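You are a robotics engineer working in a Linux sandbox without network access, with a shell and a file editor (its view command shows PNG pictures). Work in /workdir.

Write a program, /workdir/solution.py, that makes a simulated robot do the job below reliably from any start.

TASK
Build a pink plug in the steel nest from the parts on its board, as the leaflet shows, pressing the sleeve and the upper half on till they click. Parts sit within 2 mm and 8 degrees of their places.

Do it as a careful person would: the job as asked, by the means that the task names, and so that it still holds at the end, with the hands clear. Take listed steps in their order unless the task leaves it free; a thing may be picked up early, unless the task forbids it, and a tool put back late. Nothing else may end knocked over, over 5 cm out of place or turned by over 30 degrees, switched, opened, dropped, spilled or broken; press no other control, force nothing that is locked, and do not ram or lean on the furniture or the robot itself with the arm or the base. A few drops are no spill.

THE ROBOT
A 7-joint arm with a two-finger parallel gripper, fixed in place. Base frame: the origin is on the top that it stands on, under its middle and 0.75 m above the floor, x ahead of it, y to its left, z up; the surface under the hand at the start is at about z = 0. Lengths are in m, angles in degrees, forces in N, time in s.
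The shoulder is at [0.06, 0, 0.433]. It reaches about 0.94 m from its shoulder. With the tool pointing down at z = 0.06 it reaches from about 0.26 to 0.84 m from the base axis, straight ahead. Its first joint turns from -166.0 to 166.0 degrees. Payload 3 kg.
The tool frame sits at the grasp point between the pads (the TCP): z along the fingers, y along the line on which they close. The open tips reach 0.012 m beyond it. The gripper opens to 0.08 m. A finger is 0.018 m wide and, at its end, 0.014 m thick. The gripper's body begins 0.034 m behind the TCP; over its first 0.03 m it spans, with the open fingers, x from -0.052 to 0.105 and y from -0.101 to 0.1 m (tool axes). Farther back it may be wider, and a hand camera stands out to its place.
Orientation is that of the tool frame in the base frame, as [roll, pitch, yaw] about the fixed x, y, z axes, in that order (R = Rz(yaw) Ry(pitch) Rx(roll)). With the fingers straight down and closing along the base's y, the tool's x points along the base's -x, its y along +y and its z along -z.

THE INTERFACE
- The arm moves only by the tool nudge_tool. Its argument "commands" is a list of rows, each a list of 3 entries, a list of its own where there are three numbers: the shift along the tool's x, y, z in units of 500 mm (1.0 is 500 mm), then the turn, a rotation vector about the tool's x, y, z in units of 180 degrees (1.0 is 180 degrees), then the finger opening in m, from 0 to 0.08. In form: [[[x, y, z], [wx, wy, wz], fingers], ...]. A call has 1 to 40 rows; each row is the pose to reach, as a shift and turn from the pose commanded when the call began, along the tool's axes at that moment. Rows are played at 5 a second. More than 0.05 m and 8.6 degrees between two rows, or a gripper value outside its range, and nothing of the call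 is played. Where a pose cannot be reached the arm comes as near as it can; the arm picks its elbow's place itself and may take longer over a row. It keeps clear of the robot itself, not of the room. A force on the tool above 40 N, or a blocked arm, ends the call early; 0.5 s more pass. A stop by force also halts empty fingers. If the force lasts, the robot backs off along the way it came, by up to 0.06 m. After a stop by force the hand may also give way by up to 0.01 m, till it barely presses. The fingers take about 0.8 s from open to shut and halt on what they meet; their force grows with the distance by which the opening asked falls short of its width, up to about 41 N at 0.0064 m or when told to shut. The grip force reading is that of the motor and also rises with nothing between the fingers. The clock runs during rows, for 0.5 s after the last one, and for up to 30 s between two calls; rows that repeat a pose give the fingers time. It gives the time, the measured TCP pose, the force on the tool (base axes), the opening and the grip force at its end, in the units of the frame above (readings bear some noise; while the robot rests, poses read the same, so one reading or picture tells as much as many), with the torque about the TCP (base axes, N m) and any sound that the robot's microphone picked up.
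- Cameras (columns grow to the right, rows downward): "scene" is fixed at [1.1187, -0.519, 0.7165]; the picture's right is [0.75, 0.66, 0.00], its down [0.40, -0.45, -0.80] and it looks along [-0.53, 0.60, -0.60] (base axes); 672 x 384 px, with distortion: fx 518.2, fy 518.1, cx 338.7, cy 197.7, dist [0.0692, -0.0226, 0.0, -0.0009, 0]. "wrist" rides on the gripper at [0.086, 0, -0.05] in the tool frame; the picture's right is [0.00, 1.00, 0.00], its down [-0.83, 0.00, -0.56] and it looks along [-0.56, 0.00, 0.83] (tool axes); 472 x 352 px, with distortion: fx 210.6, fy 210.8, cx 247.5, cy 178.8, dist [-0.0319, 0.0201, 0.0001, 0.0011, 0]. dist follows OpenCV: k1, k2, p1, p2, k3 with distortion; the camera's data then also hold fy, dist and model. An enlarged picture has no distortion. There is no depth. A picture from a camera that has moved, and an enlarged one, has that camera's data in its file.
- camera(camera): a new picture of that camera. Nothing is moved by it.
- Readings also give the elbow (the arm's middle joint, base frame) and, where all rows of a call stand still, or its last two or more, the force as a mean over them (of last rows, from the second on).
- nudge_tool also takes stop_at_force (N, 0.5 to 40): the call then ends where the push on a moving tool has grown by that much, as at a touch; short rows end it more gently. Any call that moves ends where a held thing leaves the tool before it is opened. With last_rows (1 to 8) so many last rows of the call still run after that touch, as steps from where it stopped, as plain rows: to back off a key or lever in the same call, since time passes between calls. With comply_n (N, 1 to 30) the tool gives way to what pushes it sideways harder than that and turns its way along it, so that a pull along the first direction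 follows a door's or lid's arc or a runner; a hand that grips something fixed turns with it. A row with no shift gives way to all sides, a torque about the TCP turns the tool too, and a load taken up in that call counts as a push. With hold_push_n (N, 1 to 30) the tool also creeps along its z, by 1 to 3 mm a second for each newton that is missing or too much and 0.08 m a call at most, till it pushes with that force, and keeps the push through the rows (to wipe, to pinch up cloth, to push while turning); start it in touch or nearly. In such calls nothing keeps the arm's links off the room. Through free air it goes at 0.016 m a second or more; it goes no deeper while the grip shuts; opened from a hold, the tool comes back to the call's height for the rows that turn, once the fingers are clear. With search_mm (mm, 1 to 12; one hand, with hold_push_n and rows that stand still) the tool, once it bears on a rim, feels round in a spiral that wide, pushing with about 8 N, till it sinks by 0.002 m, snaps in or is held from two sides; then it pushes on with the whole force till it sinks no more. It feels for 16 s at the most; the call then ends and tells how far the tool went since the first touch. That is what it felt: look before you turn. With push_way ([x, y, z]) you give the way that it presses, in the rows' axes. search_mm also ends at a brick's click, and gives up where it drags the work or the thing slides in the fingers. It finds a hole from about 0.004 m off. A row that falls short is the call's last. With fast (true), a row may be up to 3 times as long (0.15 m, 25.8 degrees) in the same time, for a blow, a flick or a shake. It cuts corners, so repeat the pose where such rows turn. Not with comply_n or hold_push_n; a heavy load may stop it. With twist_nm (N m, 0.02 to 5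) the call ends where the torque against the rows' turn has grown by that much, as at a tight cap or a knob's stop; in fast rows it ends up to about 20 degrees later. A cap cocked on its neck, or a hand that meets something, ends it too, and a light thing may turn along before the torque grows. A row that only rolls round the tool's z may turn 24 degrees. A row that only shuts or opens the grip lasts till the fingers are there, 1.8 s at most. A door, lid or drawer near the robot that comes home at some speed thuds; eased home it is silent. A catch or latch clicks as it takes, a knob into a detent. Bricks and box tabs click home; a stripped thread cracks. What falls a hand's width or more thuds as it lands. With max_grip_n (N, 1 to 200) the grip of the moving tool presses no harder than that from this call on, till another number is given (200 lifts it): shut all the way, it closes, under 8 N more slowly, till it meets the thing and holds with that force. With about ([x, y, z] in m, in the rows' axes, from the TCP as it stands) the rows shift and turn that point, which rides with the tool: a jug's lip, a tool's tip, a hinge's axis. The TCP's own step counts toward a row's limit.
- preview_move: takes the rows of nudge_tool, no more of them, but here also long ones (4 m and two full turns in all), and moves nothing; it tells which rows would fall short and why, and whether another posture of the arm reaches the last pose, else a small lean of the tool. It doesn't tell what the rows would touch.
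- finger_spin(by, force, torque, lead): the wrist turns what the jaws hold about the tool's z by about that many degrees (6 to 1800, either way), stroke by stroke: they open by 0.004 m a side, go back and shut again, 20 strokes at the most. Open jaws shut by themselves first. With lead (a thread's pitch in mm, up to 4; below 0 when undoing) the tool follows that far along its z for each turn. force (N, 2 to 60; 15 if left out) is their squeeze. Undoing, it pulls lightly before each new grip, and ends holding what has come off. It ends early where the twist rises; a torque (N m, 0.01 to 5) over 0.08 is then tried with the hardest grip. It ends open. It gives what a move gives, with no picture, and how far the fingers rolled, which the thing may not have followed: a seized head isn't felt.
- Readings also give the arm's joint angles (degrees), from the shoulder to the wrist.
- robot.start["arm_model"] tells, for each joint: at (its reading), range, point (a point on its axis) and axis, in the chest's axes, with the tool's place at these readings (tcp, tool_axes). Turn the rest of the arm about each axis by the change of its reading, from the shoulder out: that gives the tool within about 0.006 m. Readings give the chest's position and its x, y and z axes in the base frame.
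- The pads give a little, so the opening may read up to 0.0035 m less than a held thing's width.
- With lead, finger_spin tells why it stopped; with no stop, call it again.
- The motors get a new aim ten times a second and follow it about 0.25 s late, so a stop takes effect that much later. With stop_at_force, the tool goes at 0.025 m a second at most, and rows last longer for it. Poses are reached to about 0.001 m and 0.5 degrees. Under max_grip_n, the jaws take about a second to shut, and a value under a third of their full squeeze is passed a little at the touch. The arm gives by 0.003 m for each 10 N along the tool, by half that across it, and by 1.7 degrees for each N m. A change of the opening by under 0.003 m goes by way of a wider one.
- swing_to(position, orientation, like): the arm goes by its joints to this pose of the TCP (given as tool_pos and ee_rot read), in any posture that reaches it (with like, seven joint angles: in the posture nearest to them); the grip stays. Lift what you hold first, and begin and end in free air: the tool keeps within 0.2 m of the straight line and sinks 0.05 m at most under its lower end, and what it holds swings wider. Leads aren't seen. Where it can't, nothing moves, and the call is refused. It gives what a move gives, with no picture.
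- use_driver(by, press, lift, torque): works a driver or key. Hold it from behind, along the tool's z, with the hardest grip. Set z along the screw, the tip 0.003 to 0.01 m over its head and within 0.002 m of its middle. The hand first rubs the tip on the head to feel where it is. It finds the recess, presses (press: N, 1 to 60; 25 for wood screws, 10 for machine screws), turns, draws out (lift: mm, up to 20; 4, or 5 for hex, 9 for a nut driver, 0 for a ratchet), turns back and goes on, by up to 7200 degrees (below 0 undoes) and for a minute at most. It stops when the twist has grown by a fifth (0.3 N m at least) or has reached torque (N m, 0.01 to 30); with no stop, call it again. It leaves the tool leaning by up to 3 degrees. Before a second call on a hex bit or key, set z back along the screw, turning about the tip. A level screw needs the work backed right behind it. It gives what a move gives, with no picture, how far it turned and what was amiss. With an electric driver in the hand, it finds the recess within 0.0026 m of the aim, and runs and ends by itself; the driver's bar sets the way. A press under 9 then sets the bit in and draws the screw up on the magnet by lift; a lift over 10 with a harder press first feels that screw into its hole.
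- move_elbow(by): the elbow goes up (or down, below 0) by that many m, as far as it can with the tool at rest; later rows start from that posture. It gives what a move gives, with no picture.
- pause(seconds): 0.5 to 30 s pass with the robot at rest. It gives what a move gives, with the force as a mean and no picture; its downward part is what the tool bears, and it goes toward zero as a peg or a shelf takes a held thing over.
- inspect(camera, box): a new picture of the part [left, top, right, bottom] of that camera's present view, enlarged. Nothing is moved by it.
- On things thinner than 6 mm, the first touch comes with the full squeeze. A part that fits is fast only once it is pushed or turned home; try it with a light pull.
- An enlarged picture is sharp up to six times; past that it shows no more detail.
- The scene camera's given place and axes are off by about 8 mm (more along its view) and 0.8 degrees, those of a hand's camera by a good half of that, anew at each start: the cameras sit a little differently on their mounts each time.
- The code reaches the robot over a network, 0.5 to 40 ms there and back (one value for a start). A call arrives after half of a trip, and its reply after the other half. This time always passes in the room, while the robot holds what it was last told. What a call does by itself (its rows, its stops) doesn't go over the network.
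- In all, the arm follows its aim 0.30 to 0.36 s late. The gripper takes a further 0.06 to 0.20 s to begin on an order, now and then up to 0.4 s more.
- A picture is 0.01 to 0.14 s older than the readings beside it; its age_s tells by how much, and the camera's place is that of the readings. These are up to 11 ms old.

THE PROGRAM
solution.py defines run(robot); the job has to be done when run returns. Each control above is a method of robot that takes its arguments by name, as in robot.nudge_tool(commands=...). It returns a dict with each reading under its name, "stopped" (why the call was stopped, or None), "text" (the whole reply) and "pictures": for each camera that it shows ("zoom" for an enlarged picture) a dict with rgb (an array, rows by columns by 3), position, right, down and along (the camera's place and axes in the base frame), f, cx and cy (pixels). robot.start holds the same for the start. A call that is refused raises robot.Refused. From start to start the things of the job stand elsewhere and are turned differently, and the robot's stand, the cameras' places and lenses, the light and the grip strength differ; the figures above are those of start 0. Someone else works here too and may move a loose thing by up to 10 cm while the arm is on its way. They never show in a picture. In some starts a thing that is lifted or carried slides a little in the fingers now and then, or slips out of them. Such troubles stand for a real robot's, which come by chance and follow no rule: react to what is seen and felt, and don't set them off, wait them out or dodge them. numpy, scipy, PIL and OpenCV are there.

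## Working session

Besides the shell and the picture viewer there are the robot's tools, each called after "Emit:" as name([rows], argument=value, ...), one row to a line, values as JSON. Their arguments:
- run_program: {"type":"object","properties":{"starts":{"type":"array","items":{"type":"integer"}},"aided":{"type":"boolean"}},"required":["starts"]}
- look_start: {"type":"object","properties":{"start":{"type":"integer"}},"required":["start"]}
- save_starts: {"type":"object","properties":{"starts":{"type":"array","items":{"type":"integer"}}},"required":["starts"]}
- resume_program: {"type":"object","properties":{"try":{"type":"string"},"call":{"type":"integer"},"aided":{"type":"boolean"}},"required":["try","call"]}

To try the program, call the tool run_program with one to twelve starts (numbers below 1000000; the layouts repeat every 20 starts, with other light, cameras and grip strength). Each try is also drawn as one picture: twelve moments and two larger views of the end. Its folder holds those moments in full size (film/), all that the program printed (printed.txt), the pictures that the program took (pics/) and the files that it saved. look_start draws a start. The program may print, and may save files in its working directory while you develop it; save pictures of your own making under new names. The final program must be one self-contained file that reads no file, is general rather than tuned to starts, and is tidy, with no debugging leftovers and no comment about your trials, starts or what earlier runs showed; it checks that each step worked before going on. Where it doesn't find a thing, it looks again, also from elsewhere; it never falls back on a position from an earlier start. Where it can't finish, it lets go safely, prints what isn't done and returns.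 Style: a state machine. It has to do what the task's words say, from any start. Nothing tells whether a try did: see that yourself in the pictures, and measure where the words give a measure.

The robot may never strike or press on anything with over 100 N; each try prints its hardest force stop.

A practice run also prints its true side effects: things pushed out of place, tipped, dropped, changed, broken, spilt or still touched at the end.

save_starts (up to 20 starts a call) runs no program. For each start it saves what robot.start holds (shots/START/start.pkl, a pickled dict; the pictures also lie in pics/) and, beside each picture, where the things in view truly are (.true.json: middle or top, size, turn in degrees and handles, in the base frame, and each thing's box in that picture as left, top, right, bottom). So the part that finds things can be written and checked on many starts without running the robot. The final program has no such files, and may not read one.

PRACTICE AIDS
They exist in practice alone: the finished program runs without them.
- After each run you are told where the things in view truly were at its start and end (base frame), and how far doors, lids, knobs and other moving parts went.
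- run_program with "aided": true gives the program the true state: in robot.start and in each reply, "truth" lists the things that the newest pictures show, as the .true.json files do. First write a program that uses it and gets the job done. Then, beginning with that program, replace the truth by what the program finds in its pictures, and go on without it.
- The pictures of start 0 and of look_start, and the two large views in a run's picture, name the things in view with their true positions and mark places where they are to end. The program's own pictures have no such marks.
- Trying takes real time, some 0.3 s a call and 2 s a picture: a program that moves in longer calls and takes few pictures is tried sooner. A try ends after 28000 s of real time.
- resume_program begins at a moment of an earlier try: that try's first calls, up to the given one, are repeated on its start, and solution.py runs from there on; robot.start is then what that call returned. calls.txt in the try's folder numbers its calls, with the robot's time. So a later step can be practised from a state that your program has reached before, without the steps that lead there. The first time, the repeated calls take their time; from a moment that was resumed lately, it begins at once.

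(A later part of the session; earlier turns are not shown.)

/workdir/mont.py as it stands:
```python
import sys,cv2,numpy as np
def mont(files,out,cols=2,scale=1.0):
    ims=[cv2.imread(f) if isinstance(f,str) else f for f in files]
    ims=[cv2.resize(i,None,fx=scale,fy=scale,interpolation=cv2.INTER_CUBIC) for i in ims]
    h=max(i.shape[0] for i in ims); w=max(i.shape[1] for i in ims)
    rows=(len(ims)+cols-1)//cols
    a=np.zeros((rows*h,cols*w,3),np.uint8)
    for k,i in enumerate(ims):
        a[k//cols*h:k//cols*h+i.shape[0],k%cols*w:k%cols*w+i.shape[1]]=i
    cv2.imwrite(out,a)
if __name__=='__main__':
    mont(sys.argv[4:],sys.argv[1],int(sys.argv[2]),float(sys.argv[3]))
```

```bash
cd /workdir && cat runs/024_start20/log.txt | cut -c1-200 | head -260
```

```text
survey [lower half] call 0 t 0 cpu 1
calibrate [lower half] call 6 t 3.8 cpu 1
      preview row 2 (row 2: joint 7 at its end (1 is at the shoulder); short by 0.008 m and 105.0 degrees; another posture o
    mount [-5.71  1.22  0.98  0.28  0.22 -0.35] nest [459.92  69.07   9.06   0.08  -0.07   0.1 ]
approach [lower half] call 13 t 10.5 cpu 1
      preview row 6 (row 6: joint 5, 7 at its end (1 is at the shoulder); short by 0.012 m and 1.0 degrees; another posture 
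    grasp 1.2 axis 0 direct True open 37.3 [-115.    -22.4    23.76   -0.     -0.    -90.  ]
    see 1 low [-114.7   -26.18   10.3     0.02   -0.01    0.08] 0.79
grasp [lower half] call 17 t 13.1 cpu 2
      preview row 4 (row 4: joint 6, 7 at its end (1 is at the shoulder); short by 0.002 m and 87.0 degrees; another posture
    grasp 1.2 axis 0 direct True open 37.3 [-114.71  -22.19   24.06    0.02    0.01  -89.92]
    see 2 low [-114.97  -26.29   10.44    0.06   -0.02    0.01] 0.82
    settle 1 [-0.04 -0.48  0.14]
carry [lower half] call 28 t 27.6 cpu 2
    held 3 [ 0.03  0.14 -0.26  0.04 -0.12  0.1 ] 0.84 bite 2.28 gap 27.1 vs seat 
    see 4 nest [ 0.39 -0.06 -0.05  0.05 -0.08  0.52] 0.81
align [lower half] call 32 t 30.1 cpu 3
    held 5 [-0.01  0.09 -3.53  1.5  -0.12  0.08] 0.85 bite -1.18 gap 26.9 vs seat [-0.09  0.29 13.18  1.54 -0.18  0.15]
    see 6 nest [ 0.45 -0.11 -0.18  0.05 -0.08  0.44] 0.76
    settle 1 [-0.25  0.15 -0.02]
    held 7 [ 0.01 -0.11 -0.05 -0.02  0.08  0.  ] 0.82 bite -1.21 gap 26.9 vs seat [ 0.13 -0.13 16.91 -0.08  0.29 -0.26]
    see 8 nest [ 0.55 -0.17 -0.25  0.05 -0.08  0.52] 0.8
insert [lower half] call 36 t 33.3 cpu 3
      call 37 40.5 F [0.5, 0.5, 0.4] z 0.0486 gap 0.0269 None stopped in row 32: the force on the tool changed by as much 
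      call 38 41.8 F [-0.59, -0.35, 2.58] z 0.0486 gap 0.0269 None 
    let go at [ 0.44 -1.78 22.24  0.08  0.13  0.09] vs seat [-0.1  -0.07  0.75  0.04  0.2  -0.42] [-0.59 -0.35  2.58] False
check [lower half] call 41 t 46.2 cpu 3
    see 9 nest [ 0.31  0.   -0.01  0.06 -0.23  0.22] 0.75
    see 10 low [ 0.53 -2.1  21.97 -0.04 -0.21  0.17] 0.73
approach [first pin] call 42 t 46.2 cpu 4
    grasp 0.2 axis 1 direct True open 39.0 [ 96.   -34.7   26.77   0.    -0.    -0.  ]
    see 11 pin [ 95.47 -34.74   9.9    0.     0.     0.19] 0.85
grasp [first pin] call 45 t 51.3 cpu 4
    grasp 0.2 axis 1 direct True open 39.0 [ 95.47 -34.55  26.67   0.     0.     0.19]
    see 12 pin [ 95.6  -34.94   9.84   0.01   0.     0.27] 0.88
    settle 4 [-0.5   0.09  0.06]
carry [first pin] call 58 t 69.7 cpu 4
    held 13 [ 0.47  0.04  0.26  0.64  0.41 -0.57] 0.91 bite 1.51 gap 28.0 vs seat 
    see 14 low [ 0.38 -2.08 21.92 -0.12  0.02 -0.23] 0.72
align [first pin] call 62 t 71.9 cpu 4
    held 15 [ 0.1   0.13 -0.    0.38 -0.28  0.18] 0.85 bite 1.41 gap 28.0 vs seat [ 0.09  0.19  4.95  0.44 -0.27  0.03]
    see 16 low [ 0.39 -2.09 21.89 -0.12  0.02 -0.3 ] 0.66
insert [first pin] call 64 t 73.8 cpu 5
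      call 65 76.5 F [0.3, 0.0, 1.3] z 0.0511 gap 0.028 None stopped in row 10: the force on the tool changed by as much 
      call 66 77.8 F [-0.34, -0.07, 3.05] z 0.051 gap 0.028 None 
    let go at [ 6.99 20.51 25.55  0.23 -0.27 -0.21] vs seat [ 0.15  0.43  1.61  0.36 -0.29  0.09] [-0.34 -0.07  3.05] False
      call 67 79.5 F [-0.14, -0.66, 3.16] z 0.0509 gap 0.0346 None 
check [first pin] call 69 t 82.3 cpu 5
    see 17 low [ 0.38 -1.28 21.94 -0.11  0.11 -0.15] 0.72
    see 18 pin [ 6.44 21.35 24.01 -0.09  0.12 -0.34] 0.8
approach [second pin] call 70 t 82.3 cpu 5
    grasp 1.9 axis 1 direct True open 39.0 [138.   -34.7   26.77   0.    -0.    -0.  ]
    see 19 pin [137.84 -34.85   9.83   0.01  -0.     0.04] 0.9
grasp [second pin] call 73 t 85.2 cpu 5
    grasp 1.9 axis 1 direct True open 39.0 [137.84 -34.65  26.6    0.01  -0.     0.04]
    see 20 pin [137.83 -34.7    9.66   0.01   0.     0.15] 0.94
    settle 1 [-0.04 -0.03 -0.23]
carry [second pin] call 83 t 98.9 cpu 5
    held 21 [ 0.45  0.05  0.24  0.6  -0.33 -0.12] 0.85 bite 1.31 gap 28.2 vs seat 
    see 22 low [ 0.43 -0.99 21.85 -0.11  0.02 -0.15] 0.74
align [second pin] call 87 t 101.6 cpu 5
    held 23 [ 0.07  0.13 -0.04  0.57  0.02  0.13] 0.87 bite 1.12 gap 28.2 vs seat [-0.51  0.13  5.62  0.38 -0.01  0.23]
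    see 24 low [ 0.57 -1.26 21.78 -0.11  0.02  0.05] 0.54
    settle 2 [0.08 0.01 0.11]
    held 25 [-0.    0.02 -0.01  0.04 -0.02  0.  ] 0.91 bite 1.1 gap 28.2 vs seat [-0.2  -0.    6.07 -0.02  0.24  0.03]
    see 26 low [ 0.57 -1.33 21.69 -0.11  0.02  0.03] 0.53
insert [second pin] call 92 t 106.5 cpu 6
      call 93 109.7 F [-0.2, 0.6, 0.7] z 0.051 gap 0.0282 None stopped in row 13: the force on the tool changed by as much 
      call 94 111.0 F [-0.5, -0.04, 2.67] z 0.0509 gap 0.0282 None 
    let go at [-5.78 21.43 25.24 -0.18  0.17  0.07] vs seat [-0.02  0.55  1.49 -0.08  0.15  0.04] [-0.5  -0.04  2.67] False
      call 95 112.7 F [0.05, -0.98, 3.02] z 0.0508 gap 0.0355 None 
check [second pin] call 97 t 115.6 cpu 6
    see 27 low [ 0.59 -1.17 21.91 -0.16  0.07 -0.35] 0.68
    see 28 pin [-5.73 21.39 23.93 -0.16  0.06 -0.59] 0.84
approach [sleeve] call 98 t 115.6 cpu 6
    grasp 0.3 axis 1 direct True open 33.0 [115.   34.2  28.8   0.   -0.   -0. ]
    see 29 slv [114.91  34.49  14.66   0.01  -0.    -0.12] 0.94
grasp [sleeve] call 101 t 118.2 cpu 6
    grasp 0.3 axis 1 direct True open 33.0 [114.91  34.48  28.71   0.01  -0.    -0.12]
    see 30 slv [115.04  34.6   14.64   0.03  -0.     0.06] 0.94
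    settle 1 [-0.18 -0.05  0.15]
carry [sleeve] call 111 t 132.1 cpu 6
    held 31 [ 0.02  0.01  0.8   0.23 -0.08 -0.06] 0.94 bite -0.82 gap 22.4 vs seat 
    see 32 low [ 0.12 -0.96 21.97 -0.1   0.04 -0.2 ] 0.66
align [sleeve] call 115 t 134.6 cpu 6
    held 33 [ 0.44 -0.06 -0.21 -0.04 12.46 -0.12] 0.96 bite -1.02 gap 22.4 vs seat [ 0.04 -0.43  6.73 -0.2  12.87  0.03]
    see 34 low [ 0.3  -1.24 21.94 -0.1   0.04 -0.22] 0.63
!! sleeve, align: row 1 steps farther than a row can; nothing moved
recover [sleeve] call 117 t 136.3 cpu 7
carry [sleeve] call 119 t 139.3 cpu 7
    held 35 [ 0.01  0.1  -0.01  0.2  -0.07  1.42] 0.88 bite -1.12 gap 22.4 vs seat 
    see 36 low [ 0.21 -1.24 21.85 -0.1   0.06 -0.03] 0.61
align [sleeve] call 123 t 141.2 cpu 7
    held 37 [-0.1  -0.04  0.04  0.15 -0.07  0.46] 0.86 bite -1.12 gap 22.4 vs seat [ 0.3  -0.54  6.73  0.13  0.08  0.54]
    see 38 low [ 0.58 -1.29 21.87 -0.1   0.06  0.05] 0.66
    settle 3 [-0.19 -0.04  0.13]
    held 39 [-0.06 -0.02  0.03  0.05 -0.06  0.26] 0.89 bite -1.1 gap 22.4 vs seat [ 0.2  -0.1   6.63  0.16  0.03  0.21]
    see 40 low [ 0.12 -1.32 21.8  -0.1   0.06  0.03] 0.72
    settle 1 [0.28 0.09 0.25]
    held 41 [-0.11  0.01  0.07  0.27 -0.03  0.41] 0.84 bite -1.08 gap 22.4 vs seat [-0.28  0.64  7.03  0.44  0.02  0.16]
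    see 42 low [ 0.64 -1.05 21.86 -0.1   0.06  0.1 ] 0.69
    settle 1 [-0.04 -0.23  0.15]
    held 43 [-0.05 -0.01  0.    0.02 -0.03  0.08] 0.85 bite -1.07 gap 22.4 vs seat [-0.14 -0.18  6.95 -0.23 -0.2   0.16]
    see 44 low [ 0.61 -0.99 21.88 -0.1   0.06  0.12] 0.69
insert [sleeve] call 133 t 150.5 cpu 8
      call 134 153.8 F [-0.5, 0.2, 0.3] z 0.0531 gap 0.0224 None stopped in row 13: the force on the tool changed by as much 
      call 136 156.4 F [-0.54, -0.77, 5.27] z 0.0528 gap 0.0224 None 
      call 137 157.8 F [-1.14, -0.92, 8.24] z 0.0527 gap 0.0224 None 
      call 138 159.1 F [-1.85, -1.51, 10.7] z 0.0526 gap 0.0224 None 
      call 139 160.4 F [-1.38, -0.98, 10.96] z 0.0526 gap 0.0224 None 
      call 140 161.7 F [-2.65, -1.65, 13.86] z 0.0525 gap 0.0224 None 
      call 141 163.0 F [-1.94, -0.29, 16.1] z 0.0524 gap 0.0224 None 
!! sleeve, insert: it does not go in
recover [sleeve] call 141 t 163.0 cpu 8
      call 142 164.6 F [-1.37, -0.35, 5.07] z 0.0527 gap 0.0224 None 
carry [sleeve] call 143 t 165.9 cpu 8
    held 45 [-0.01  0.04 -0.07 -0.    0.07 -0.  ] 0.88 bite -1.14 gap 22.4 vs seat 
set_down [sleeve] call 144 t 165.9 cpu 8
    let go at [115.21  33.97  14.38  -0.01  -0.1   -0.23] vs seat [114.68  63.52 -15.25   0.09  -0.16  -0.36] [-0.06  0.07  0.47] False
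search [sleeve] call 152 t 180.2 cpu 9
    see 46 nest [ 1.55  1.14 -0.8   0.09  0.03  0.3 ] 0.69
    examine [117.  37.   6.] -> [115.33  34.27  15.18   3.55  40.96   3.61] tilt 41 431 0.91
grasp [sleeve] call 167 t 191.2 cpu 11
    grasp 22.5 axis 1 direct False open 33.0 [115.37  33.59  24.11   4.49   0.15   2.1 ]
    see 47 slv [115.66  34.48  15.05   3.42  40.75   3.67] 0.78
carry [sleeve] call 176 t 208.3 cpu 12
    held 48 [-0.41  0.05  0.33 -0.34  0.54  0.18] 0.85 bite 3.74 gap 22.5 vs seat 
set_down [sleeve] call 177 t 208.3 cpu 12
      call 182 219.5 F [0.4, -0.1, 1.0] z 0.0293 gap 0.0225 None stopped in row 6: the force on the tool changed by as much a
    let go at [  0.24  52.53  12.33  15.55  15.78 -89.02] vs seat [ -0.24  82.34 -17.38  15.69  15.8  -89.12] [ 0.4 -0.1  1. ] False
search [sleeve] call 185 t 224.1 cpu 15
    see 49 nest [ 1.55  1.3  -0.73  0.1   0.01  0.24] 0.69
    examine [-1. 56.  6.] -> [   0.23   53.87    4.44 -123.24 -127.16   -6.37] tilt 175 402 0.86
grasp [sleeve] call 200 t 237.7 cpu 17
      preview row 7, 8 (row 7: joint 7 at its end (1 is at the shoulder); short by 0.002 m and 6.0 degrees; another posture 
    grasp 1.5 axis 1 direct True open 33.0 [  0.02  52.67  18.43   4.56   3.1  -88.14]
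    see 50 slv [  0.21  53.7    5.04   3.96   3.62 -87.78] 0.95
    settle 1 [ 0.21  0.41 -0.2 ]
carry [sleeve] call 211 t 259.3 cpu 17
    held 51 [-0.2   0.13 -0.72  0.23 -0.21  0.51] 0.88 bite -2.79 gap 22.2 vs seat 
    see 52 low [-4.75 -7.11 22.11 -0.1   0.02  8.96] 0.19
!! sleeve, carry: its seat is not seen
recover [sleeve] call 215 t 263.3 cpu 18
survey [sleeve] call 217 t 266.5 cpu 18
calibrate [sleeve] call 223 t 270.8 cpu 18
      preview row 2 (row 2: joint 7 at its end (1 is at the shoulder); short by 0.008 m and 105.0 degrees; another posture o
    mount [-5.72  1.49  1.27  0.35  0.22 -0.38] nest [461.53  69.97   9.04   0.07   0.     0.3 ]
carry [sleeve] call 230 t 277.5 cpu 18
    held 53 [ 0.47  0.01 -0.29  0.46 -0.14  0.72] 0.9 bite -3.18 gap 22.2 vs seat 
    see 54 low [ 5.43 -5.78 21.79 -0.1   0.02 -1.78] 0.33
!! sleeve, carry: its seat is not seen
recover [sleeve] call 234 t 282.0 cpu 19
survey [sleeve] call 236 t 285.0 cpu 19
calibrate [sleeve] call 242 t 289.4 cpu 19
    mount [-5.68  1.62  1.29  0.42  0.15 -0.45] nest [461.59  69.85   8.9    0.09   0.05   0.35]
carry [sleeve] call 251 t 302.0 cpu 20
    held 55 [ 0.01 -0.1  -0.11  0.82 -0.1   0.24] 0.92 bite -3.45 gap 22.2 vs seat 
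set_down [sleeve] call 252 t 302.0 cpu 20
    let go at [115.47  33.88  14.71  -0.28   0.06   0.  ] vs seat [116.49  64.71 -15.32  -0.18   0.12   0.13] [-0.39 -0.09  1.14] False
search [sleeve] call 260 t 318.5 cpu 21
    see 56 nest [-0.08 -0.06 -0.81  0.08  0.05  0.05] 0.67
    examine [116.  36.   6.] -> [115.02  33.91  14.7    0.66  -1.37  -0.31] tilt 2 386 0.87
grasp [sleeve] call 275 t 329.7 cpu 24
    grasp 0.4 axis 1 direct True open 33.0 [114.68  33.74  28.75   0.66  -1.37  -0.31]
    see 57 slv [115.31  33.9   14.71   0.79  -1.24  -0.24] 0.94
    settle 2 [ 0.15  0.39 -0.21]
carry [sleeve] call 286 t 350.1 cpu 24
    held 58 [-0.27 -0.04  0.42  0.2   0.33 -0.25] 0.95 bite -1.54 gap 22.5 vs seat 
    see 59 low [ 5.03 -6.01 21.93 -0.11 -0.01 -3.79] 0.28
!! sleeve, carry: its seat is not seen
recover [sleeve] call 290 t 352.6 cpu 25
survey [sleeve] call 292 t 355.7 cpu 25
calibrate [sleeve] call 298 t 360.1 cpu 25
      preview row 2 (row 2: joint 7 at its end (1 is at the shoulder); short by 0.008 m and 105.0 degrees; another posture o
    mount [-4.9   1.6   0.56  0.59 -0.31 -0.32] nest [461.44  70.05   8.36   0.17  -0.15   0.18]
carry [sleeve] call 305 t 366.7 cpu 25
    held 60 [  4.08   0.21  -1.1    0.17 -15.99   1.03] 0.84 bite -2.68 gap 22.5 vs seat 
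    see 61 low [ 5.41  1.94 21.99 -0.12  0.01 -5.49] 0.28
!! sleeve, carry: its seat is not seen
recover [sleeve] call 309 t 371.2 cpu 26
survey [sleeve] call 311 t 374.3 cpu 26
calibrate [sleeve] call 317 t 379.0 cpu 26
      preview row 2 (row 2: joint 7 at its end (1 is at the shoulder); short by 0.008 m and 105.0 degrees; another posture o
    mount [-5.13  1.55  0.64  0.55 -0.15 -0.32] nest [461.72  70.12   8.1    0.18  -0.21   0.16]
carry [sleeve] call 324 t 385.7 cpu 27
    held 62 [  0.46   0.08  -0.63   1.08 -12.02   0.16] 0.91 bite -3.36 gap 22.5 vs seat 
set_down [sleeve] call 325 t 385.7 cpu 27
      preview row 4, 5, 6 (row 4: joint 7 at its end (1 is at the shoulder); short by 0.007 m and 95.0 degrees; another post
      call 331 398.0 F [-0.1, -0.4, 0.5] z 0.0288 gap 0.0225 None stopped in row 16: the force on the tool changed by as much 
    let go at [ -0.15 -51.74   5.49  -0.08   0.04 -90.22] vs seat [  0.99 -20.88 -25.45   0.23   0.04 -90.28] [-0.1 -0.4  0.5] False
search [sleeve] call 334 t 402.6 cpu 31
    see 63 nest [-0.85 -0.25 -0.27  0.05  0.04 -0.16] 0.7
    examine [ -5. -53.   6.] -> [ -0.74 -51.43   5.73 127.72 125.79  -0.04] tilt 179 417 0.87
grasp [sleeve] call 349 t 415.9 cpu 33
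    grasp 2.5 axis 1 direct True open 33.0 [ -0.9  -53.82  19.58   7.23  -8.14  88.94]
    see 64 slv [ -0.53 -51.78   5.85  -0.37  -0.11 -90.99] 0.94
    settle 1 [0.08 0.07 0.24]
carry [sleeve] call 359 t 437.2 cpu 33
    held 65 [-0.44  0.03 -0.19  0.42 -0.36 -0.83] 0.9 bite -1.87 gap 22.6 vs seat 
      call 362 441.5 F [-1.84, -7.65, 3.09] z 0.0705 gap 0.0226 None 
    see 66 low [ 5.48 -6.49 22.03 -0.16  0.01 -7.98] 0.25
!! sleeve, carry: its seat is not seen
recover [sleeve] call 363 t 441.5 cpu 34
survey [sleeve] call 365 t 444.6 cpu 34
      preview row 2 (row 2: joint 2, 7 at its end (1 is at the shoulder); short by 0.002 m and 88.0 degrees; another posture
      call 370 451.9 F [0.5, -1.2, -0.7] z 0.3032 gap 0.0068 thud stopped in row 18: the held thing left the tool; the command
!! sleeve, survey: stopped in row 18: the held thing left the tool; the commanded pose is now the measured one
recover [sleeve] call 370 t 451.9 cpu 34
survey [sleeve] call 372 t 454.7 cpu 34
calibrate [sleeve] call 378 t 459.9 cpu 35
      preview row 2 (row 2: joint 7 at its end (1 is at the shoulder); short by 0.008 m and 105.0 degrees; another posture o
    mount [-5.02  1.53  0.24  0.63 -0.22 -0.3 ] nest [461.37  70.56   8.46   0.09  -0.15   0.11]
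approach [sleeve] call 385 t 466.7 cpu 35
search [sleeve] call 385 t 466.7 cpu 35
    see 67 nest [-0.87 -0.37 -0.4   0.05  0.04 -0.17] 0.76
      preview row 2 (row 2: the arm would meet the robot's body; short by 0.014 m and 0.0 degrees; another posture of the ar
    examine [ 3. 14.  6.] -> [ 10.43  -0.01  30.58 -24.06 144.39  26.57] tilt 143 67 0.45
    examine [16.  5.  6.] -> [ -0.25   3.1   37.69  15.46 -26.44 -93.47] tilt 27 104 0.5
      preview row 2 (row 2: joint 4 at its end (1 is at the shoulder); short by 0.042 m and 0.0 degrees; another posture of 
      preview row 2 (row 2: joint 4 at its end (1 is at the shoulder); short by 0.019 m and 0.0 degrees; another posture of 
      preview row 2 (row 2: joint 4 at its end (1 is at the shoulder); short by 0.062 m and 0.0 degrees; another posture of 
      preview row 2 (row 2: joint 4 at its end (1 is at the shoulder); short by 0.029 m and 0.0 degrees; another posture of 
      SHORT call 449 row 1 (row 1: joint 4 at its end (1 is at the shoulder); short by 0.0 m and 0.0 degrees) [0.3208, -0.0176, 0.1971] [-57.2, -28.9, 76.4, 174.8, 68.3, 30.4, -47.7]
      SHORT call 450 row 1 (row 1: joint 4 at its end (1 is at the shoulder); short by 0.006 m and 0.0 degrees) [0.3207, -0.0176, 0.1971] [-57.2, -28.9, 76.4, 174.8, 68.3, 30.4, -47.7]
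      SHORT call 451 row 1 (row 1: joint 4 at its end (1 is at the shoulder); short by 0.006 m and 0.0 degrees) [0.3207, -0.0176, 0.1971] [-57.2, -28.9, 76.4, 174.8, 68.3, 30.4, -47.7]
    examine [  9. -44.   6.] -> [  1.97 -35.55  13.34  33.67  12.87  82.82] tilt 33 -20 0.31
    examine [ 5. -4.  6.] -> [  2.15 -15.74  38.34 163.47 -45.13  22.63] tilt 162 86 0.47
!! sleeve, search: it is not found
recover [sleeve] call 511 t 605.9 cpu 66
search [sleeve] call 513 t 608.8 cpu 66
    see 68 nest [-0.72 -0.32 -0.33  0.05  0.04 -0.17] 0.76
      preview row 2 (row 2: the arm would meet the robot's body; short by 0.017 m and 0.0 degrees; another posture of the ar
    examine [ 3. 13.  6.] -> [ 11.23  -1.11  30.04  21.2  -18.89  20.15] tilt 28 90 0.48
    examine [16.  5.  6.] -> [   1.19   -7.7    34.12  -17.1   -13.78 -138.57] tilt 17 52 0.42
    examine [ 7. 26.  6.] -> [ -4.72  10.92  33.31  11.49 -27.18  -0.99] tilt 30 20 0.38
      preview row 2 (row 2: joint 4 at its end (1 is at the shoulder); short by 0.047 m and 0.0 degrees; another posture of 
      preview row 2 (row 2: joint 4 at its end (1 is at the shoulder); short by 0.019 m and 0.0 degrees; another posture of 
      preview row 2 (row 2: joint 4 at its end (1 is at the shoulder); short by 0.058 m and 0.0 degrees; another posture of 
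      preview row 2 (row 2: joint 4 at its end (1 is at the shoulder); short by 0.032 m and 0.0 degrees; another posture of 
      SHORT call 586 row 1 (row 1: joint 4 at its end (1 is at the shoulder); short by 0.0 m and 0.0 degrees) [0.3212, -0.0197, 0.1979] [-57.2, -28.5, 75.4, 174.7, 66.8, 30.4, -47.4]
      SHORT call 587 row 1 (row 1: joint 4 at its end (1 is at the shoulder); short by 0.006 m and 0.0 degrees) [0.3211, -0.0197, 0.1979] [-57.2, -28.5, 75.4, 174.8, 66.8, 30.4, -47.4]
      SHORT call 588 row 1 (row 1: joint 4 at its end (1 is at the shoulder); short by 0.006 m and 0.0 degrees) [0.3211, -0.0197, 0.1979] [-57.2, -28.5, 75.4, 174.8, 66.8, 30.4, -47.4]
    examine [  9. -44.   6.] -> [  1.71 -35.61  13.65  35.73  13.94  82.4 ] tilt 35 4 0.36
    examine [ 5. -4.  6.] -> [  2.72 -16.31  38.99  31.38  13.16 147.33] tilt 25 49 0.42
!! sleeve, search: it is not found
recover [sleeve] call 648 t 754.4 cpu 100
search [sleeve] call 650 t 757.3 cpu 100
    see 69 nest [-0.85 -0.07 -0.4   0.06  0.05 -0.17] 0.76
      preview row 2 (row 2: the arm would meet the robot's body; short by 0.015 m and 0.0 degrees; another posture of the ar
    examine [ 3. 14.  6.] -> [ -6.     7.54  37.18 -69.43  36.82 155.33] tilt 54 62 0.44
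    examine [16.  5.  6.] -> [  1.26  -7.75  34.31 156.39  57.88 -18.87] tilt 162 51 0.42
      preview row 2 (row 2: joint 4 at its end (1 is at the shoulder); short by 0.043 m and 0.0 degrees; another posture of 
      preview row 2 (row 2: joint 4 at its end (1 is at the shoulder); short by 0.019 m and 0.0 degrees; another posture of 
      preview row 2 (row 2: joint 4 at its end (1 is at the shoulder); short by 0.058 m and 0.0 degrees; another posture of 
      preview row 2 (row 2: joint 4 at its end (1 is at the shoulder); short by 0.028 m and 0.0 degrees; another posture of 
      SHORT call 714 row 1 (row 1: joint 4 at its end (1 is at the shoulder); short by 0.0 m and 0.0 degrees) [0.3209, -0.0186, 0.1971] [-56.8, -27.8, 75.3, 174.9, 67.3, 29.6, -47.6]
      SHORT call 715 row 1 (row 1: joint 4 at its end (1 is at the shoulder); short by 0.006 m and 0.0 degrees) [0.3208, -0.0186, 0.1971] [-56.8, -27.8, 75.3, 174.9, 67.3, 29.6, -47.6]
      SHORT call 716 row 1 (row 1: joint 4 at its end (1 is at the shoulder); short by 0.006 m and 0.0 degrees) [0.3208, -0.0186, 0.1971] [-56.8, -27.8, 75.3, 174.9, 67.3, 29.6, -47.6]
    examine [  9. -44.   6.] -> [  2.04 -35.92  14.1   39.52   3.99  79.46] tilt 36 2 0.35
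    examine [ 5. -4.  6.] -> [  4.36 -12.02  38.5   -8.34  41.61 135.58] tilt 33 95 0.48
```

```bash
cd /workdir && ls runs/024_start20 | head -100 | tr '\n' ' '; cd runs/024_start20; python3 ../../mont.py /workdir/v.png 3 0.75 o031* o033* o035* o043* o044* o045* o046* o052* o054*
```

```text
calls.txt film film.png log.txt o001_low.jpg o002_low.jpg o003_held.jpg o004_nest.jpg o005_held.jpg o006_nest.jpg o007_held.jpg o008_nest.jpg o009_nest.jpg o010_low.jpg o011_pin.jpg o012_pin.jpg o013_held.jpg o014_low.jpg o015_held.jpg o016_low.jpg o017_low.jpg o018_pin.jpg o019_pin.jpg o020_pin.jpg o021_held.jpg o022_low.jpg o023_held.jpg o024_low.jpg o025_held.jpg o026_low.jpg o027_low.jpg o028_pin.jpg o029_slv.jpg o030_slv.jpg o031_held.jpg o032_low.jpg o033_held.jpg o034_low.jpg o035_held.jpg o036_low.jpg o037_held.jpg o038_low.jpg o039_held.jpg o040_low.jpg o041_held.jpg o042_low.jpg o043_held.jpg o044_low.jpg o045_held.jpg o046_nest.jpg o047_slv.jpg o048_held.jpg o049_nest.jpg o050_slv.jpg o051_held.jpg o052_low.jpg o053_held.jpg o054_low.jpg o055_held.jpg o056_nest.jpg o057_slv.jpg o058_held.jpg o059_low.jpg o060_held.jpg o061_low.jpg o062_held.jpg o063_nest.jpg o064_slv.jpg o065_held.jpg o066_low.jpg o067_nest.jpg o068_nest.jpg o069_nest.jpg pics printed.txt solution.py 
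```

View /workdir/v.png

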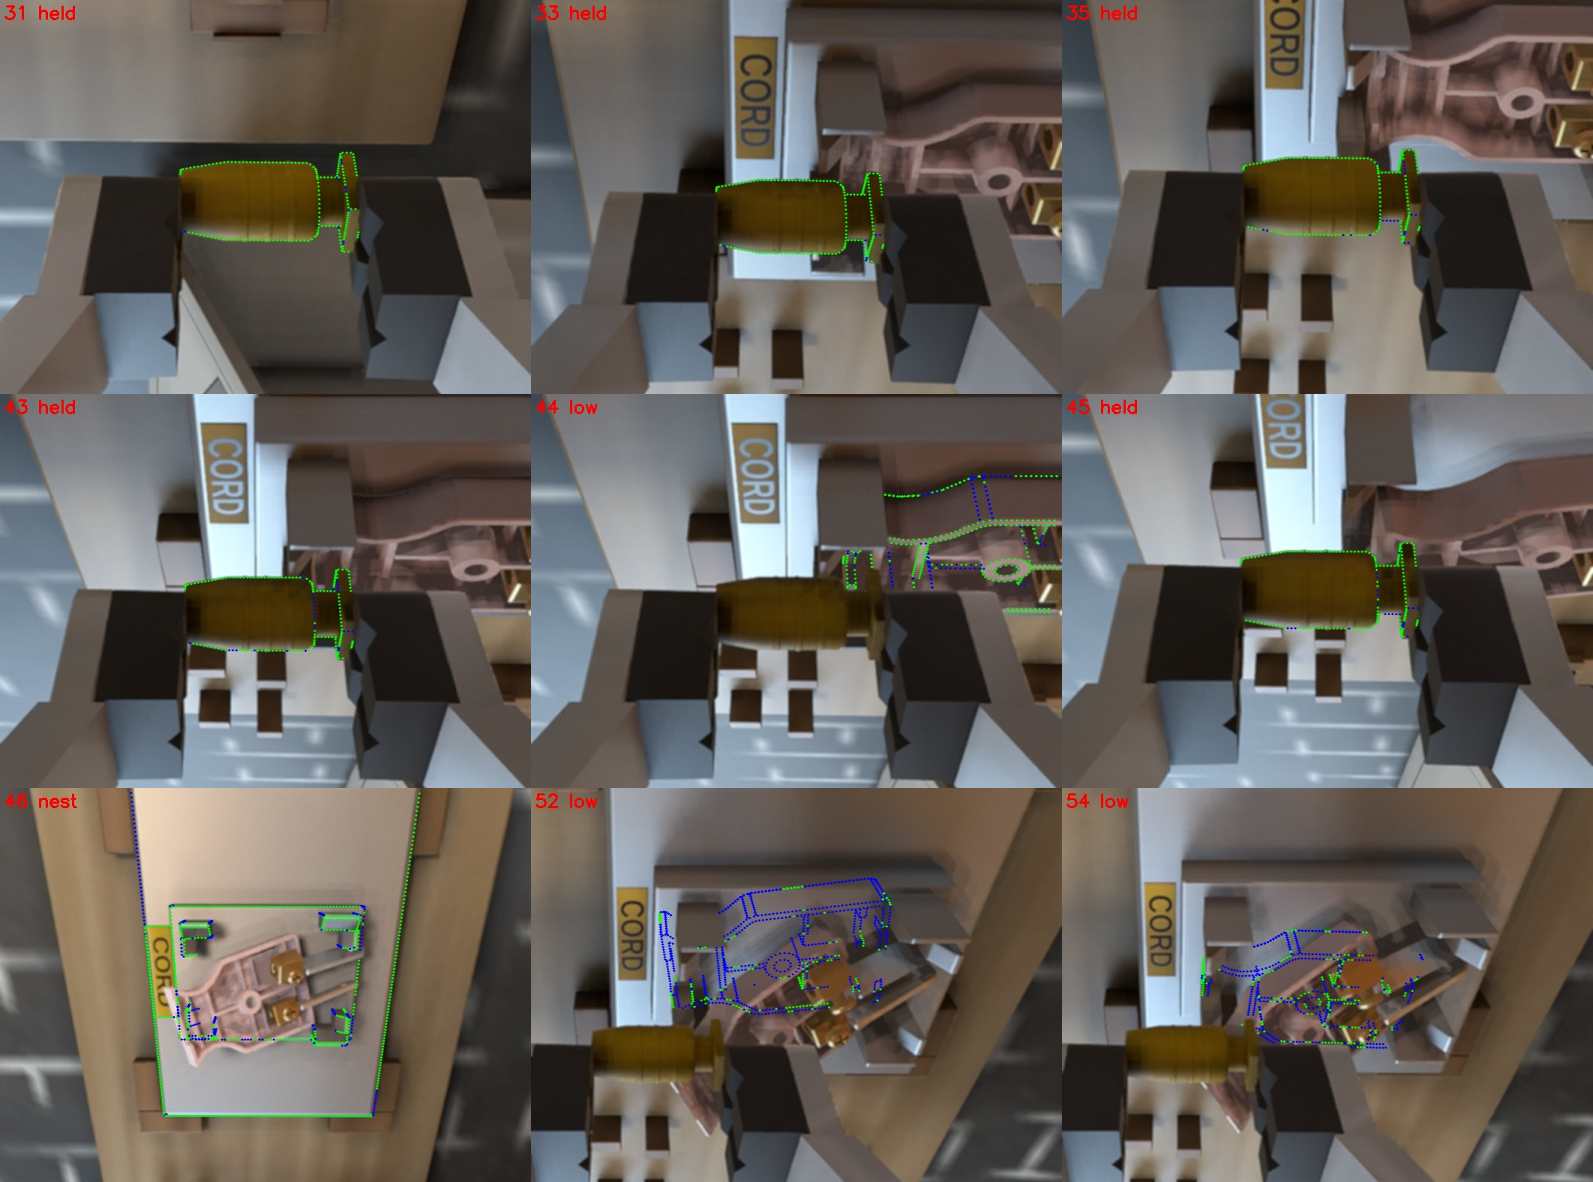

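```bash
cd /workdir && for d in runs/019_start* runs/024_start33 runs/018_*; do echo $d; grep -A12 "^insert \[sleeve\]" $d/log.txt | grep -v "^check" | head -9 | cut -c1-150; grep -B8 "^insert \[sleeve\]" $d/log.txt | grep held | tail -1 | cut -c1-170; done 2>/dev/null | head -150
```

```text
runs/019_start1
runs/019_start13
runs/019_start14
runs/019_start15
runs/019_start4
runs/019_start5
runs/019_start6
runs/019_start7
runs/019_start8
runs/019_start9
runs/024_start33
insert [sleeve] call 217 t 271.4 cpu 26
      call 218 275.0 F [-0.6, -0.5, -0.6] z 0.0528 gap 0.0223 snap stopped in row 15: the force on the tool changed by as much 
    let go at [  0.43 -30.09  30.21  -0.31  -0.17  -0.16] vs seat [-0.3  -0.34  0.59 -0.28 -0.29  0.03] [-0.6 -0.5 -0.6] True
    see 45 low [ 0.71 -1.2  21.73 -0.11  0.14 -0.11] 0.78
    see 46 slv [  0.84 -30.36  29.79  -0.11   0.15  -0.07] 0.92
approach [upper half] call 222 t 279.4 cpu 26
    grasp 0.6 axis 0 direct True open 37.3 [-115.     42.4    23.76   -0.     -0.     90.  ]
    see 47 up [-114.82   38.27   18.37    0.15  180.      0.08] 0.82
grasp [upper half] call 225 t 284.1 cpu 26
    held 43 [-0.   -0.02 -0.01 -0.07 -0.09 -0.15] 0.93 bite -1.68 gap 22.3 vs seat [ 0.05 -0.08  6.96 -0.37 -0.28  0.06]
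runs/018_start0
insert [sleeve] call 119 t 141.2 cpu 7
      call 120 144.9 F [0.2, -0.3, 0.9] z 0.053 gap 0.0227 snap stopped in row 15: the force on the tool changed by as much 
    let go at [  0.63 -30.99  29.94   0.08  -0.03   0.48] vs seat [-0.01 -0.31  0.26  0.07  0.    0.35] [ 0.2 -0.3  0.9] True
    see 37 low [ 0.34 -1.79 21.91 -0.03 -0.01  0.29] 0.68
    see 38 slv [  0.64 -30.95  29.94  -0.03  -0.01   0.71] 0.94
approach [upper half] call 124 t 149.2 cpu 7
    grasp 0.5 axis 0 direct True open 37.3 [-115.     42.4    23.76    0.     -0.     90.  ]
    see 39 up [-114.8    38.11   18.19   -0.03  180.      0.08] 0.73
grasp [upper half] call 127 t 153.4 cpu 7
    held 35 [ 0.09  0.01 -0.06  0.07 -0.02  0.  ] 0.96 bite -1.82 gap 22.7 vs seat [-0.09 -0.02  7.34  0.05  0.05  0.33]
runs/018_start12
insert [sleeve] call 154 t 170.3 cpu 9
      call 155 173.9 F [0.5, 0.1, 1.3] z 0.0523 gap 0.0224 snap stopped in row 15: the force on the tool changed by as much 
    let go at [  0.73 -30.88  29.89   0.08  -0.15  -0.01] vs seat [ 0.01 -0.37  0.22  0.14 -0.15  0.12] [0.5 0.1 1.3] True
    see 40 low [ 0.31 -1.81 21.72 -0.1   0.03 -0.19] 0.79
    see 41 slv [  0.43 -30.88  29.69  -0.06   0.03  -0.56] 0.95
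approach [upper half] call 159 t 178.1 cpu 9
    grasp 0.5 axis 0 direct True open 37.3 [-115.     42.4    23.76   -0.     -0.     90.  ]
    see 42 up [-115.07   37.3    18.02   -0.17  179.98    0.06] 0.79
grasp [upper half] call 162 t 182.3 cpu 9
    held 38 [ 0.   -0.04  0.16  0.12 -0.16 -0.06] 0.99 bite -1.5 gap 22.4 vs seat [ 0.08 -0.02  6.72  0.03 -0.11 -0.05]
```

```bash
cd /workdir && grep -v "preview" runs/024_start31/log.txt | cut -c1-200 | sed -n 1,130p
```

```text
survey [lower half] call 0 t 0 cpu 1
calibrate [lower half] call 6 t 4.7 cpu 1
    mount [ 0.77  0.83  2.23  0.13  0.12 -0.06] nest [ 269.34 -240.86    8.86    0.23   -0.1   -44.85]
approach [lower half] call 15 t 17.0 cpu 2
    grasp 6.4 axis 1 direct True open 52.7 [-112.7   -26.4    27.01  -15.69   -0.   -179.32]
    see 1 low [-115.21  -26.76   10.21   -0.1    -0.1     0.02] 0.82
grasp [lower half] call 31 t 21.8 cpu 2
    grasp 6.4 axis 1 direct True open 52.7 [-112.92  -26.74   27.22  -15.69   -0.15 -179.3 ]
    see 2 low [-114.81  -26.49   10.26   -0.18   -0.15    0.16] 0.82
    settle 4 [-0.36 -0.17 -0.17]
DROP lower half 0.18 0 [-91. -22.  69.]
carry [lower half] call 62 t 47.4 cpu 2
!! lower half, carry: the fingers do not hold it
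recover [lower half] call 63 t 47.4 cpu 2
search [lower half] call 65 t 50.1 cpu 2
      SHORT call 67 row 27 (row 27: joint 6, 7 at its end (1 is at the shoulder); short by 0.019 m and 0.0 degrees) [0.2968, -0.2693, 0.1581] [-7.5, 35.8, -52.8, 136.7, -121.9, -33.9, 117.6]
      SHORT call 68 row 1 (row 1: joint 6, 7 at its end (1 is at the shoulder); short by 0.004 m and 0.0 degrees) [0.2979, -0.2701, 0.1572] [-7.8, 36.1, -52.5, 136.4, -121.8, -33.9, 117.5]
      SHORT call 69 row 1 (row 1: joint 6, 7 at its end (1 is at the shoulder); short by 0.004 m and 0.0 degrees) [0.2978, -0.2713, 0.157] [-8.1, 36.1, -52.3, 136.2, -122.0, -33.9, 117.6]
      SHORT call 70 row 1 (row 1: joint 6, 7 at its end (1 is at the shoulder); short by 0.006 m and 0.0 degrees) [0.2979, -0.2713, 0.1572] [-9.4, 35.2, -50.8, 135.9, -123.7, -33.0, 119.1]
      SHORT call 71 row 2 (row 2: joint 6, 7 at its end (1 is at the shoulder); short by 0.008 m and 1.0 degrees) [0.3008, -0.2743, 0.1558] [-10.0, 35.1, -50.3, 135.7, -122.9, -32.4, 118.4]
      SHORT call 72 row 2 (row 2: joint 6, 7 at its end (1 is at the shoulder); short by 0.006 m and 1.0 degrees) [0.3027, -0.2753, 0.156] [-9.9, 35.4, -50.2, 135.3, -123.0, -32.7, 118.3]
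    see 3 nest [-0.08 -0.14 -0.04 -0.01  0.14  0.04] 0.85
    examine [-94. -21.   6.] -> [-92.84 -21.53   0.31   0.12   0.19  -0.03] tilt 0 1491 0.79
grasp [lower half] call 85 t 72.1 cpu 16
    grasp 23.8 axis 1 direct False open 52.7 [-89.84 -21.55  14.03   0.12  20.    -0.01]
    see 4 low [-93.12 -21.52   0.2   -0.39   0.08  -0.33] 0.89
      call 95 93.8 F [-0.15, -0.26, 2.67] z 0.0236 gap 0.0526 None stopped in row 12: the force on the tool changed by as much 
carry [lower half] call 98 t 98.6 cpu 16
    held 5 [ 0.16 -0.06  0.58 -0.28  0.02 -0.38] 0.84 bite 1.79 gap 42.7 vs seat 
set_down [lower half] call 99 t 98.6 cpu 17
      call 264 116.8 F [1.3, 0.0, 1.2] z 0.0235 gap 0.0427 None stopped in row 15: the force on the tool changed by as much 
    let go at [  88.15   19.65    0.48   -0.47   -0.31 -179.94] vs seat None [1.3 0.  1.2] False
search [lower half] call 267 t 121.2 cpu 22
    see 6 nest [ 0.11  0.2  -0.3   0.03  0.1   0.04] 0.73
    examine [87. 21.  6.] -> [  88.39   20.07   -0.08    0.42    0.21 -179.52] tilt 0 1896 0.87
grasp [lower half] call 282 t 137.7 cpu 35
    grasp 4.9 axis 1 direct True open 47.7 [88.31 20.03 17.13  0.13 -0.27  0.48]
    see 7 low [  88.29   19.56    0.18   -0.46    0.21 -179.47] 0.83
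    settle 1 [ 0.18  0.   -0.15]
carry [lower half] call 292 t 165.1 cpu 36
    held 8 [ 0.06 -0.06  0.1   0.16  0.02  0.13] 0.85 bite -1.12 gap 42.4 vs seat 
    see 9 nest [ 0.49 -0.15 -0.15 -0.04  0.02 -0.04] 0.86
align [lower half] call 296 t 172.1 cpu 36
    held 10 [ 0.19  0.05  0.13 -0.09 -0.17  0.11] 0.82 bite -0.95 gap 42.4 vs seat [ 0.64  0.08 17.08 -0.26 -0.24  0.12]
    see 11 nest [ 0.21 -0.21 -0.14 -0.04  0.02 -0.03] 0.84
    settle 3 [-0.06 -0.22  0.32]
    held 12 [ 0.04 -0.01  0.02 -0.05 -0.02  0.07] 0.82 bite -0.91 gap 42.4 vs seat [-0.04  0.42 16.85  0.04  0.11  0.18]
    see 13 nest [ 0.23 -0.01 -0.09 -0.04  0.02 -0.06] 0.83
insert [lower half] call 302 t 178.2 cpu 37
      call 303 182.0 F [-0.9, 0.2, -0.6] z 0.0569 gap 0.0424 None stopped in row 15: the force on the tool changed by as much 
      call 304 183.3 F [-0.28, 0.6, 2.65] z 0.0568 gap 0.0424 None 
    let go at [ 0.1  -1.36 30.94 -0.2   0.05  0.14] vs seat [-0.15  0.15  9.29 -0.16  0.03  0.2 ] [-0.28  0.6   2.65] False
      call 305 185.0 F [-2.52, -2.24, -0.08] z 0.0557 gap 0.0489 None 
check [lower half] call 307 t 187.7 cpu 37
    see 14 nest [ 0.03  0.44  0.15 -0.09 -0.04 -0.12] 0.87
    see 15 low [-0.21 -0.87 22.   -0.16 -0.14 -0.24] 0.8
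approach [first pin] call 308 t 187.7 cpu 37
    grasp 0.2 axis 1 direct True open 39.0 [ 96.   -34.7   26.77   0.    -0.     0.  ]
    see 16 pin [ 95.8  -40.27   9.92   0.    -0.     0.58] 0.92
grasp [first pin] call 311 t 195.4 cpu 37
    grasp 0.2 axis 1 direct True open 39.0 [ 95.79 -40.07  26.69   0.    -0.     0.58]
    see 17 pin [ 96.03 -40.3    9.91   0.01  -0.01   0.58] 0.94
    settle 2 [ 0.33 -0.29 -0.33]
carry [first pin] call 322 t 210.5 cpu 38
    held 18 [ 0.21 -0.01  0.14  0.1  -0.44  0.33] 0.94 bite 1.15 gap 28.4 vs seat 
    see 19 low [-0.24 -0.78 21.89 -0.08 -0.06 -0.53] 0.8
align [first pin] call 326 t 212.7 cpu 38
    held 20 [ 0.08 -0.01 -0.02  0.29  0.15  0.13] 0.85 bite 1.18 gap 28.4 vs seat [-0.21  0.47  5.37  0.73  0.2   0.1 ]
    see 21 low [-0.04 -0.82 21.94 -0.08 -0.06 -0.18] 0.67
    settle 3 [0.15 0.03 0.08]
    held 22 [ 0.32  0.02 -0.12  0.09 -1.19  0.4 ] 0.9 bite 1.04 gap 28.4 vs seat [ 0.46  0.05  4.89  0.06 -0.97  0.55]
    see 23 low [ 0.04 -0.68 21.98 -0.08 -0.06 -0.11] 0.66
    settle 10 [ 0.66 -0.08  0.08]
    held 24 [-0.07  0.   -0.04  0.04  0.68 -0.19] 0.88 bite 0.99 gap 28.4 vs seat [-1.06 -0.04  4.77 -0.19  0.74 -0.19]
    see 25 low [ 0.09 -0.79 21.98 -0.08 -0.06 -0.13] 0.73
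    settle 9 [-0.08 -0.02 -0.28]
    held 26 [-0.09 -0.   -0.03 -0.03  0.5  -0.16] 0.91 bite 0.97 gap 28.4 vs seat [-0.06 -0.    5.6   0.06  0.53 -0.23]
    see 27 low [ 0.07 -0.87 22.05 -0.08 -0.06 -0.16] 0.65
insert [first pin] call 353 t 246.9 cpu 39
      call 354 249.7 F [-0.7, 0.3, 0.1] z 0.0512 gap 0.0284 None stopped in row 11: the force on the tool changed by as much 
      call 355 250.9 F [0.12, -0.14, 3.36] z 0.0511 gap 0.0284 None 
    let go at [ 6.52 21.53 25.17 -0.19  0.39 -0.41] vs seat [ 0.07  0.22  1.05 -0.11  0.45 -0.25] [ 0.12 -0.14  3.36] False
      call 356 252.4 F [0.35, 0.19, 3.32] z 0.051 gap 0.0355 None 
check [first pin] call 358 t 255.1 cpu 39
    see 28 low [ 0.04 -1.4  21.73 -0.21 -0.08 -0.69] 0.71
    see 29 pin [ 6.48 20.74 23.71 -0.18 -0.08 -1.31] 0.95
approach [second pin] call 359 t 255.1 cpu 39
    grasp 1.8 axis 1 direct True open 39.0 [138.   -34.7   26.77   0.    -0.     0.  ]
      SHORT call 361 row 2 (row 2: the arm can't take that pose from this posture; short by 0.026 m and 0.0 degrees) [0.2891, -0.2318, 0.0627] [-41.2, 34.6, -17.6, 146.8, -91.6, -9.7, 81.6]
    see 30 pin [138.01 -34.82  10.01   0.     0.     0.31] 0.9
grasp [second pin] call 363 t 262.3 cpu 39
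    grasp 1.9 axis 1 direct True open 39.0 [138.01 -34.62  26.78   0.     0.     0.31]
    see 31 pin [138.05 -35.03   9.93   0.01   0.     0.21] 0.91
    settle 2 [-0.28 -0.11 -0.29]
DROP second pin 0.85 0 [12. 11. 69.]
carry [second pin] call 379 t 285.6 cpu 39
!! second pin, carry: the fingers do not hold it
recover [second pin] call 380 t 285.6 cpu 39
search [second pin] call 382 t 288.4 cpu 39
    see 32 nest [ 0.25  0.66 -0.42  0.03  0.11  0.02] 0.77
    examine [5. 0. 6.] -> [ 13.76   8.28  30.95   7.57 -59.17 -24.19] tilt 59 529 0.89
grasp [second pin] call 397 t 299.4 cpu 48
!! second pin, grasp: the hand cannot get at it
recover [second pin] call 397 t 299.4 cpu 48
search [second pin] call 399 t 311.0 cpu 48
    see 33 nest [ 0.43  0.77 -0.33  0.05  0.08  0.03] 0.75
    examine [13. -2.  6.] -> [ 13.81   8.24  31.31   7.71 -59.06 -24.17] tilt 59 538 0.9
grasp [second pin] call 414 t 321.4 cpu 59
!! second pin, grasp: the hand cannot get at it
recover [second pin] call 414 t 321.4 cpu 59
search [second pin] call 416 t 334.3 cpu 59
    see 34 nest [-0.41  0.63  0.05 -0.   -0.07  0.15] 0.8
    examine [13. -2.  6.] -> [ 13.88   8.31  30.87   7.52 -58.7  -24.18] tilt 59 524 0.88
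grasp [second pin] call 431 t 344.7 cpu 67
!! second pin, grasp: the hand cannot get at it
recover [second pin] call 431 t 344.7 cpu 67
search [second pin] call 433 t 355.6 cpu 67
    see 35 nest [-0.39  0.66  0.12 -0.   -0.07  0.16] 0.8
    examine [13. -3.  6.] -> [  5.13  12.36  36.9  148.03 -30.52  78.57] tilt 124 140 0.51
    examine [11. 12.  6.] -> [ 13.89   8.17  31.23   7.49 -59.37 -24.16] tilt 59 521 0.88
grasp [second pin] call 457 t 381.6 cpu 81
!! second pin, grasp: the hand cannot get at it
recover [second pin] call 457 t 381.6 cpu 81
search [second pin] call 459 t 388.2 cpu 81
    see 36 nest [ 0.29  0.6  -0.52  0.08  0.08  0.11] 0.78
    examine [13. -2.  6.] -> [ 13.83   8.26  31.04   7.77 -58.68 -24.17] tilt 59 536 0.89
grasp [second pin] call 474 t 398.9 cpu 88
!! second pin, grasp: the hand cannot get at it
recover [second pin] call 474 t 398.9 cpu 88
search [second pin] call 476 t 408.3 cpu 88
```

```bash
cd /workdir/runs/024_start31; ls pics | wc -l; ls pics | sed -n 100,140p | tr '\n' ' '; grep -n "inspect" calls.txt | sed -n 40,50p
```

```text
190
439_zoom.png 442_zoom.json 442_zoom.png 445_zoom.json 445_zoom.png 451_zoom.json 451_zoom.png 454_zoom.json 454_zoom.png 457_zoom.json 457_zoom.png 460_zoom.json 460_zoom.png 463_zoom.json 463_zoom.png 469_zoom.json 469_zoom.png 472_zoom.json 472_zoom.png 475_zoom.json 475_zoom.png 478_zoom.json 478_zoom.png 481_zoom.json 481_zoom.png 485_zoom.json 485_zoom.png 488_zoom.json 488_zoom.png 491_zoom.json 491_zoom.png 496_zoom.json 496_zoom.png 499_zoom.json 499_zoom.png 502_zoom.json 502_zoom.png 506_zoom.json 506_zoom.png 509_zoom.json 509_zoom.png 385:385 290.8 s inspect
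388:388 292.9 s inspect
391:391 295.0 s inspect
394:394 297.1 s inspect
397:397 299.4 s inspect
402:402 313.1 s inspect
405:405 315.0 s inspect
408:408 317.3 s inspect
411:411 319.4 s inspect
414:414 321.5 s inspect
419:419 336.4 s inspect
```

```bash
cd /workdir/runs/024_start31; python3 ../../mont.py /workdir/v.png 3 1.0 pics/391_zoom.png pics/394_zoom.png pics/397_zoom.png
```

```text
[ WARN:0@0.015] global loadsave.cpp:275 findDecoder imread_('pics/394_zoom.png'): can't open/read file: check file path/integrity
[ WARN:0@0.015] global loadsave.cpp:275 findDecoder imread_('pics/397_zoom.png'): can't open/read file: check file path/integrity
Traceback (most recent call last):
  File "/workdir/runs/024_start31/../../mont.py", line 12, in <module>
    mont(sys.argv[4:],sys.argv[1],int(sys.argv[2]),float(sys.argv[3]))
    ~~~~^^^^^^^^^^^^^^^^^^^^^^^^^^^^^^^^^^^^^^^^^^^^^^^^^^^^^^^^^^^^^^
  File "/workdir/runs/024_start31/../../mont.py", line 4, in mont
    ims=[cv2.resize(i,None,fx=scale,fy=scale,interpolation=cv2.INTER_CUBIC) for i in ims]
         ~~~~~~~~~~^^^^^^^^^^^^^^^^^^^^^^^^^^^^^^^^^^^^^^^^^^^^^^^^^^^^^^^^
cv2.error: OpenCV(4.12.0) /io/opencv/modules/imgproc/src/resize.cpp:4208: error: (-215:Assertion failed) !ssize.empty() in function 'resize'
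```

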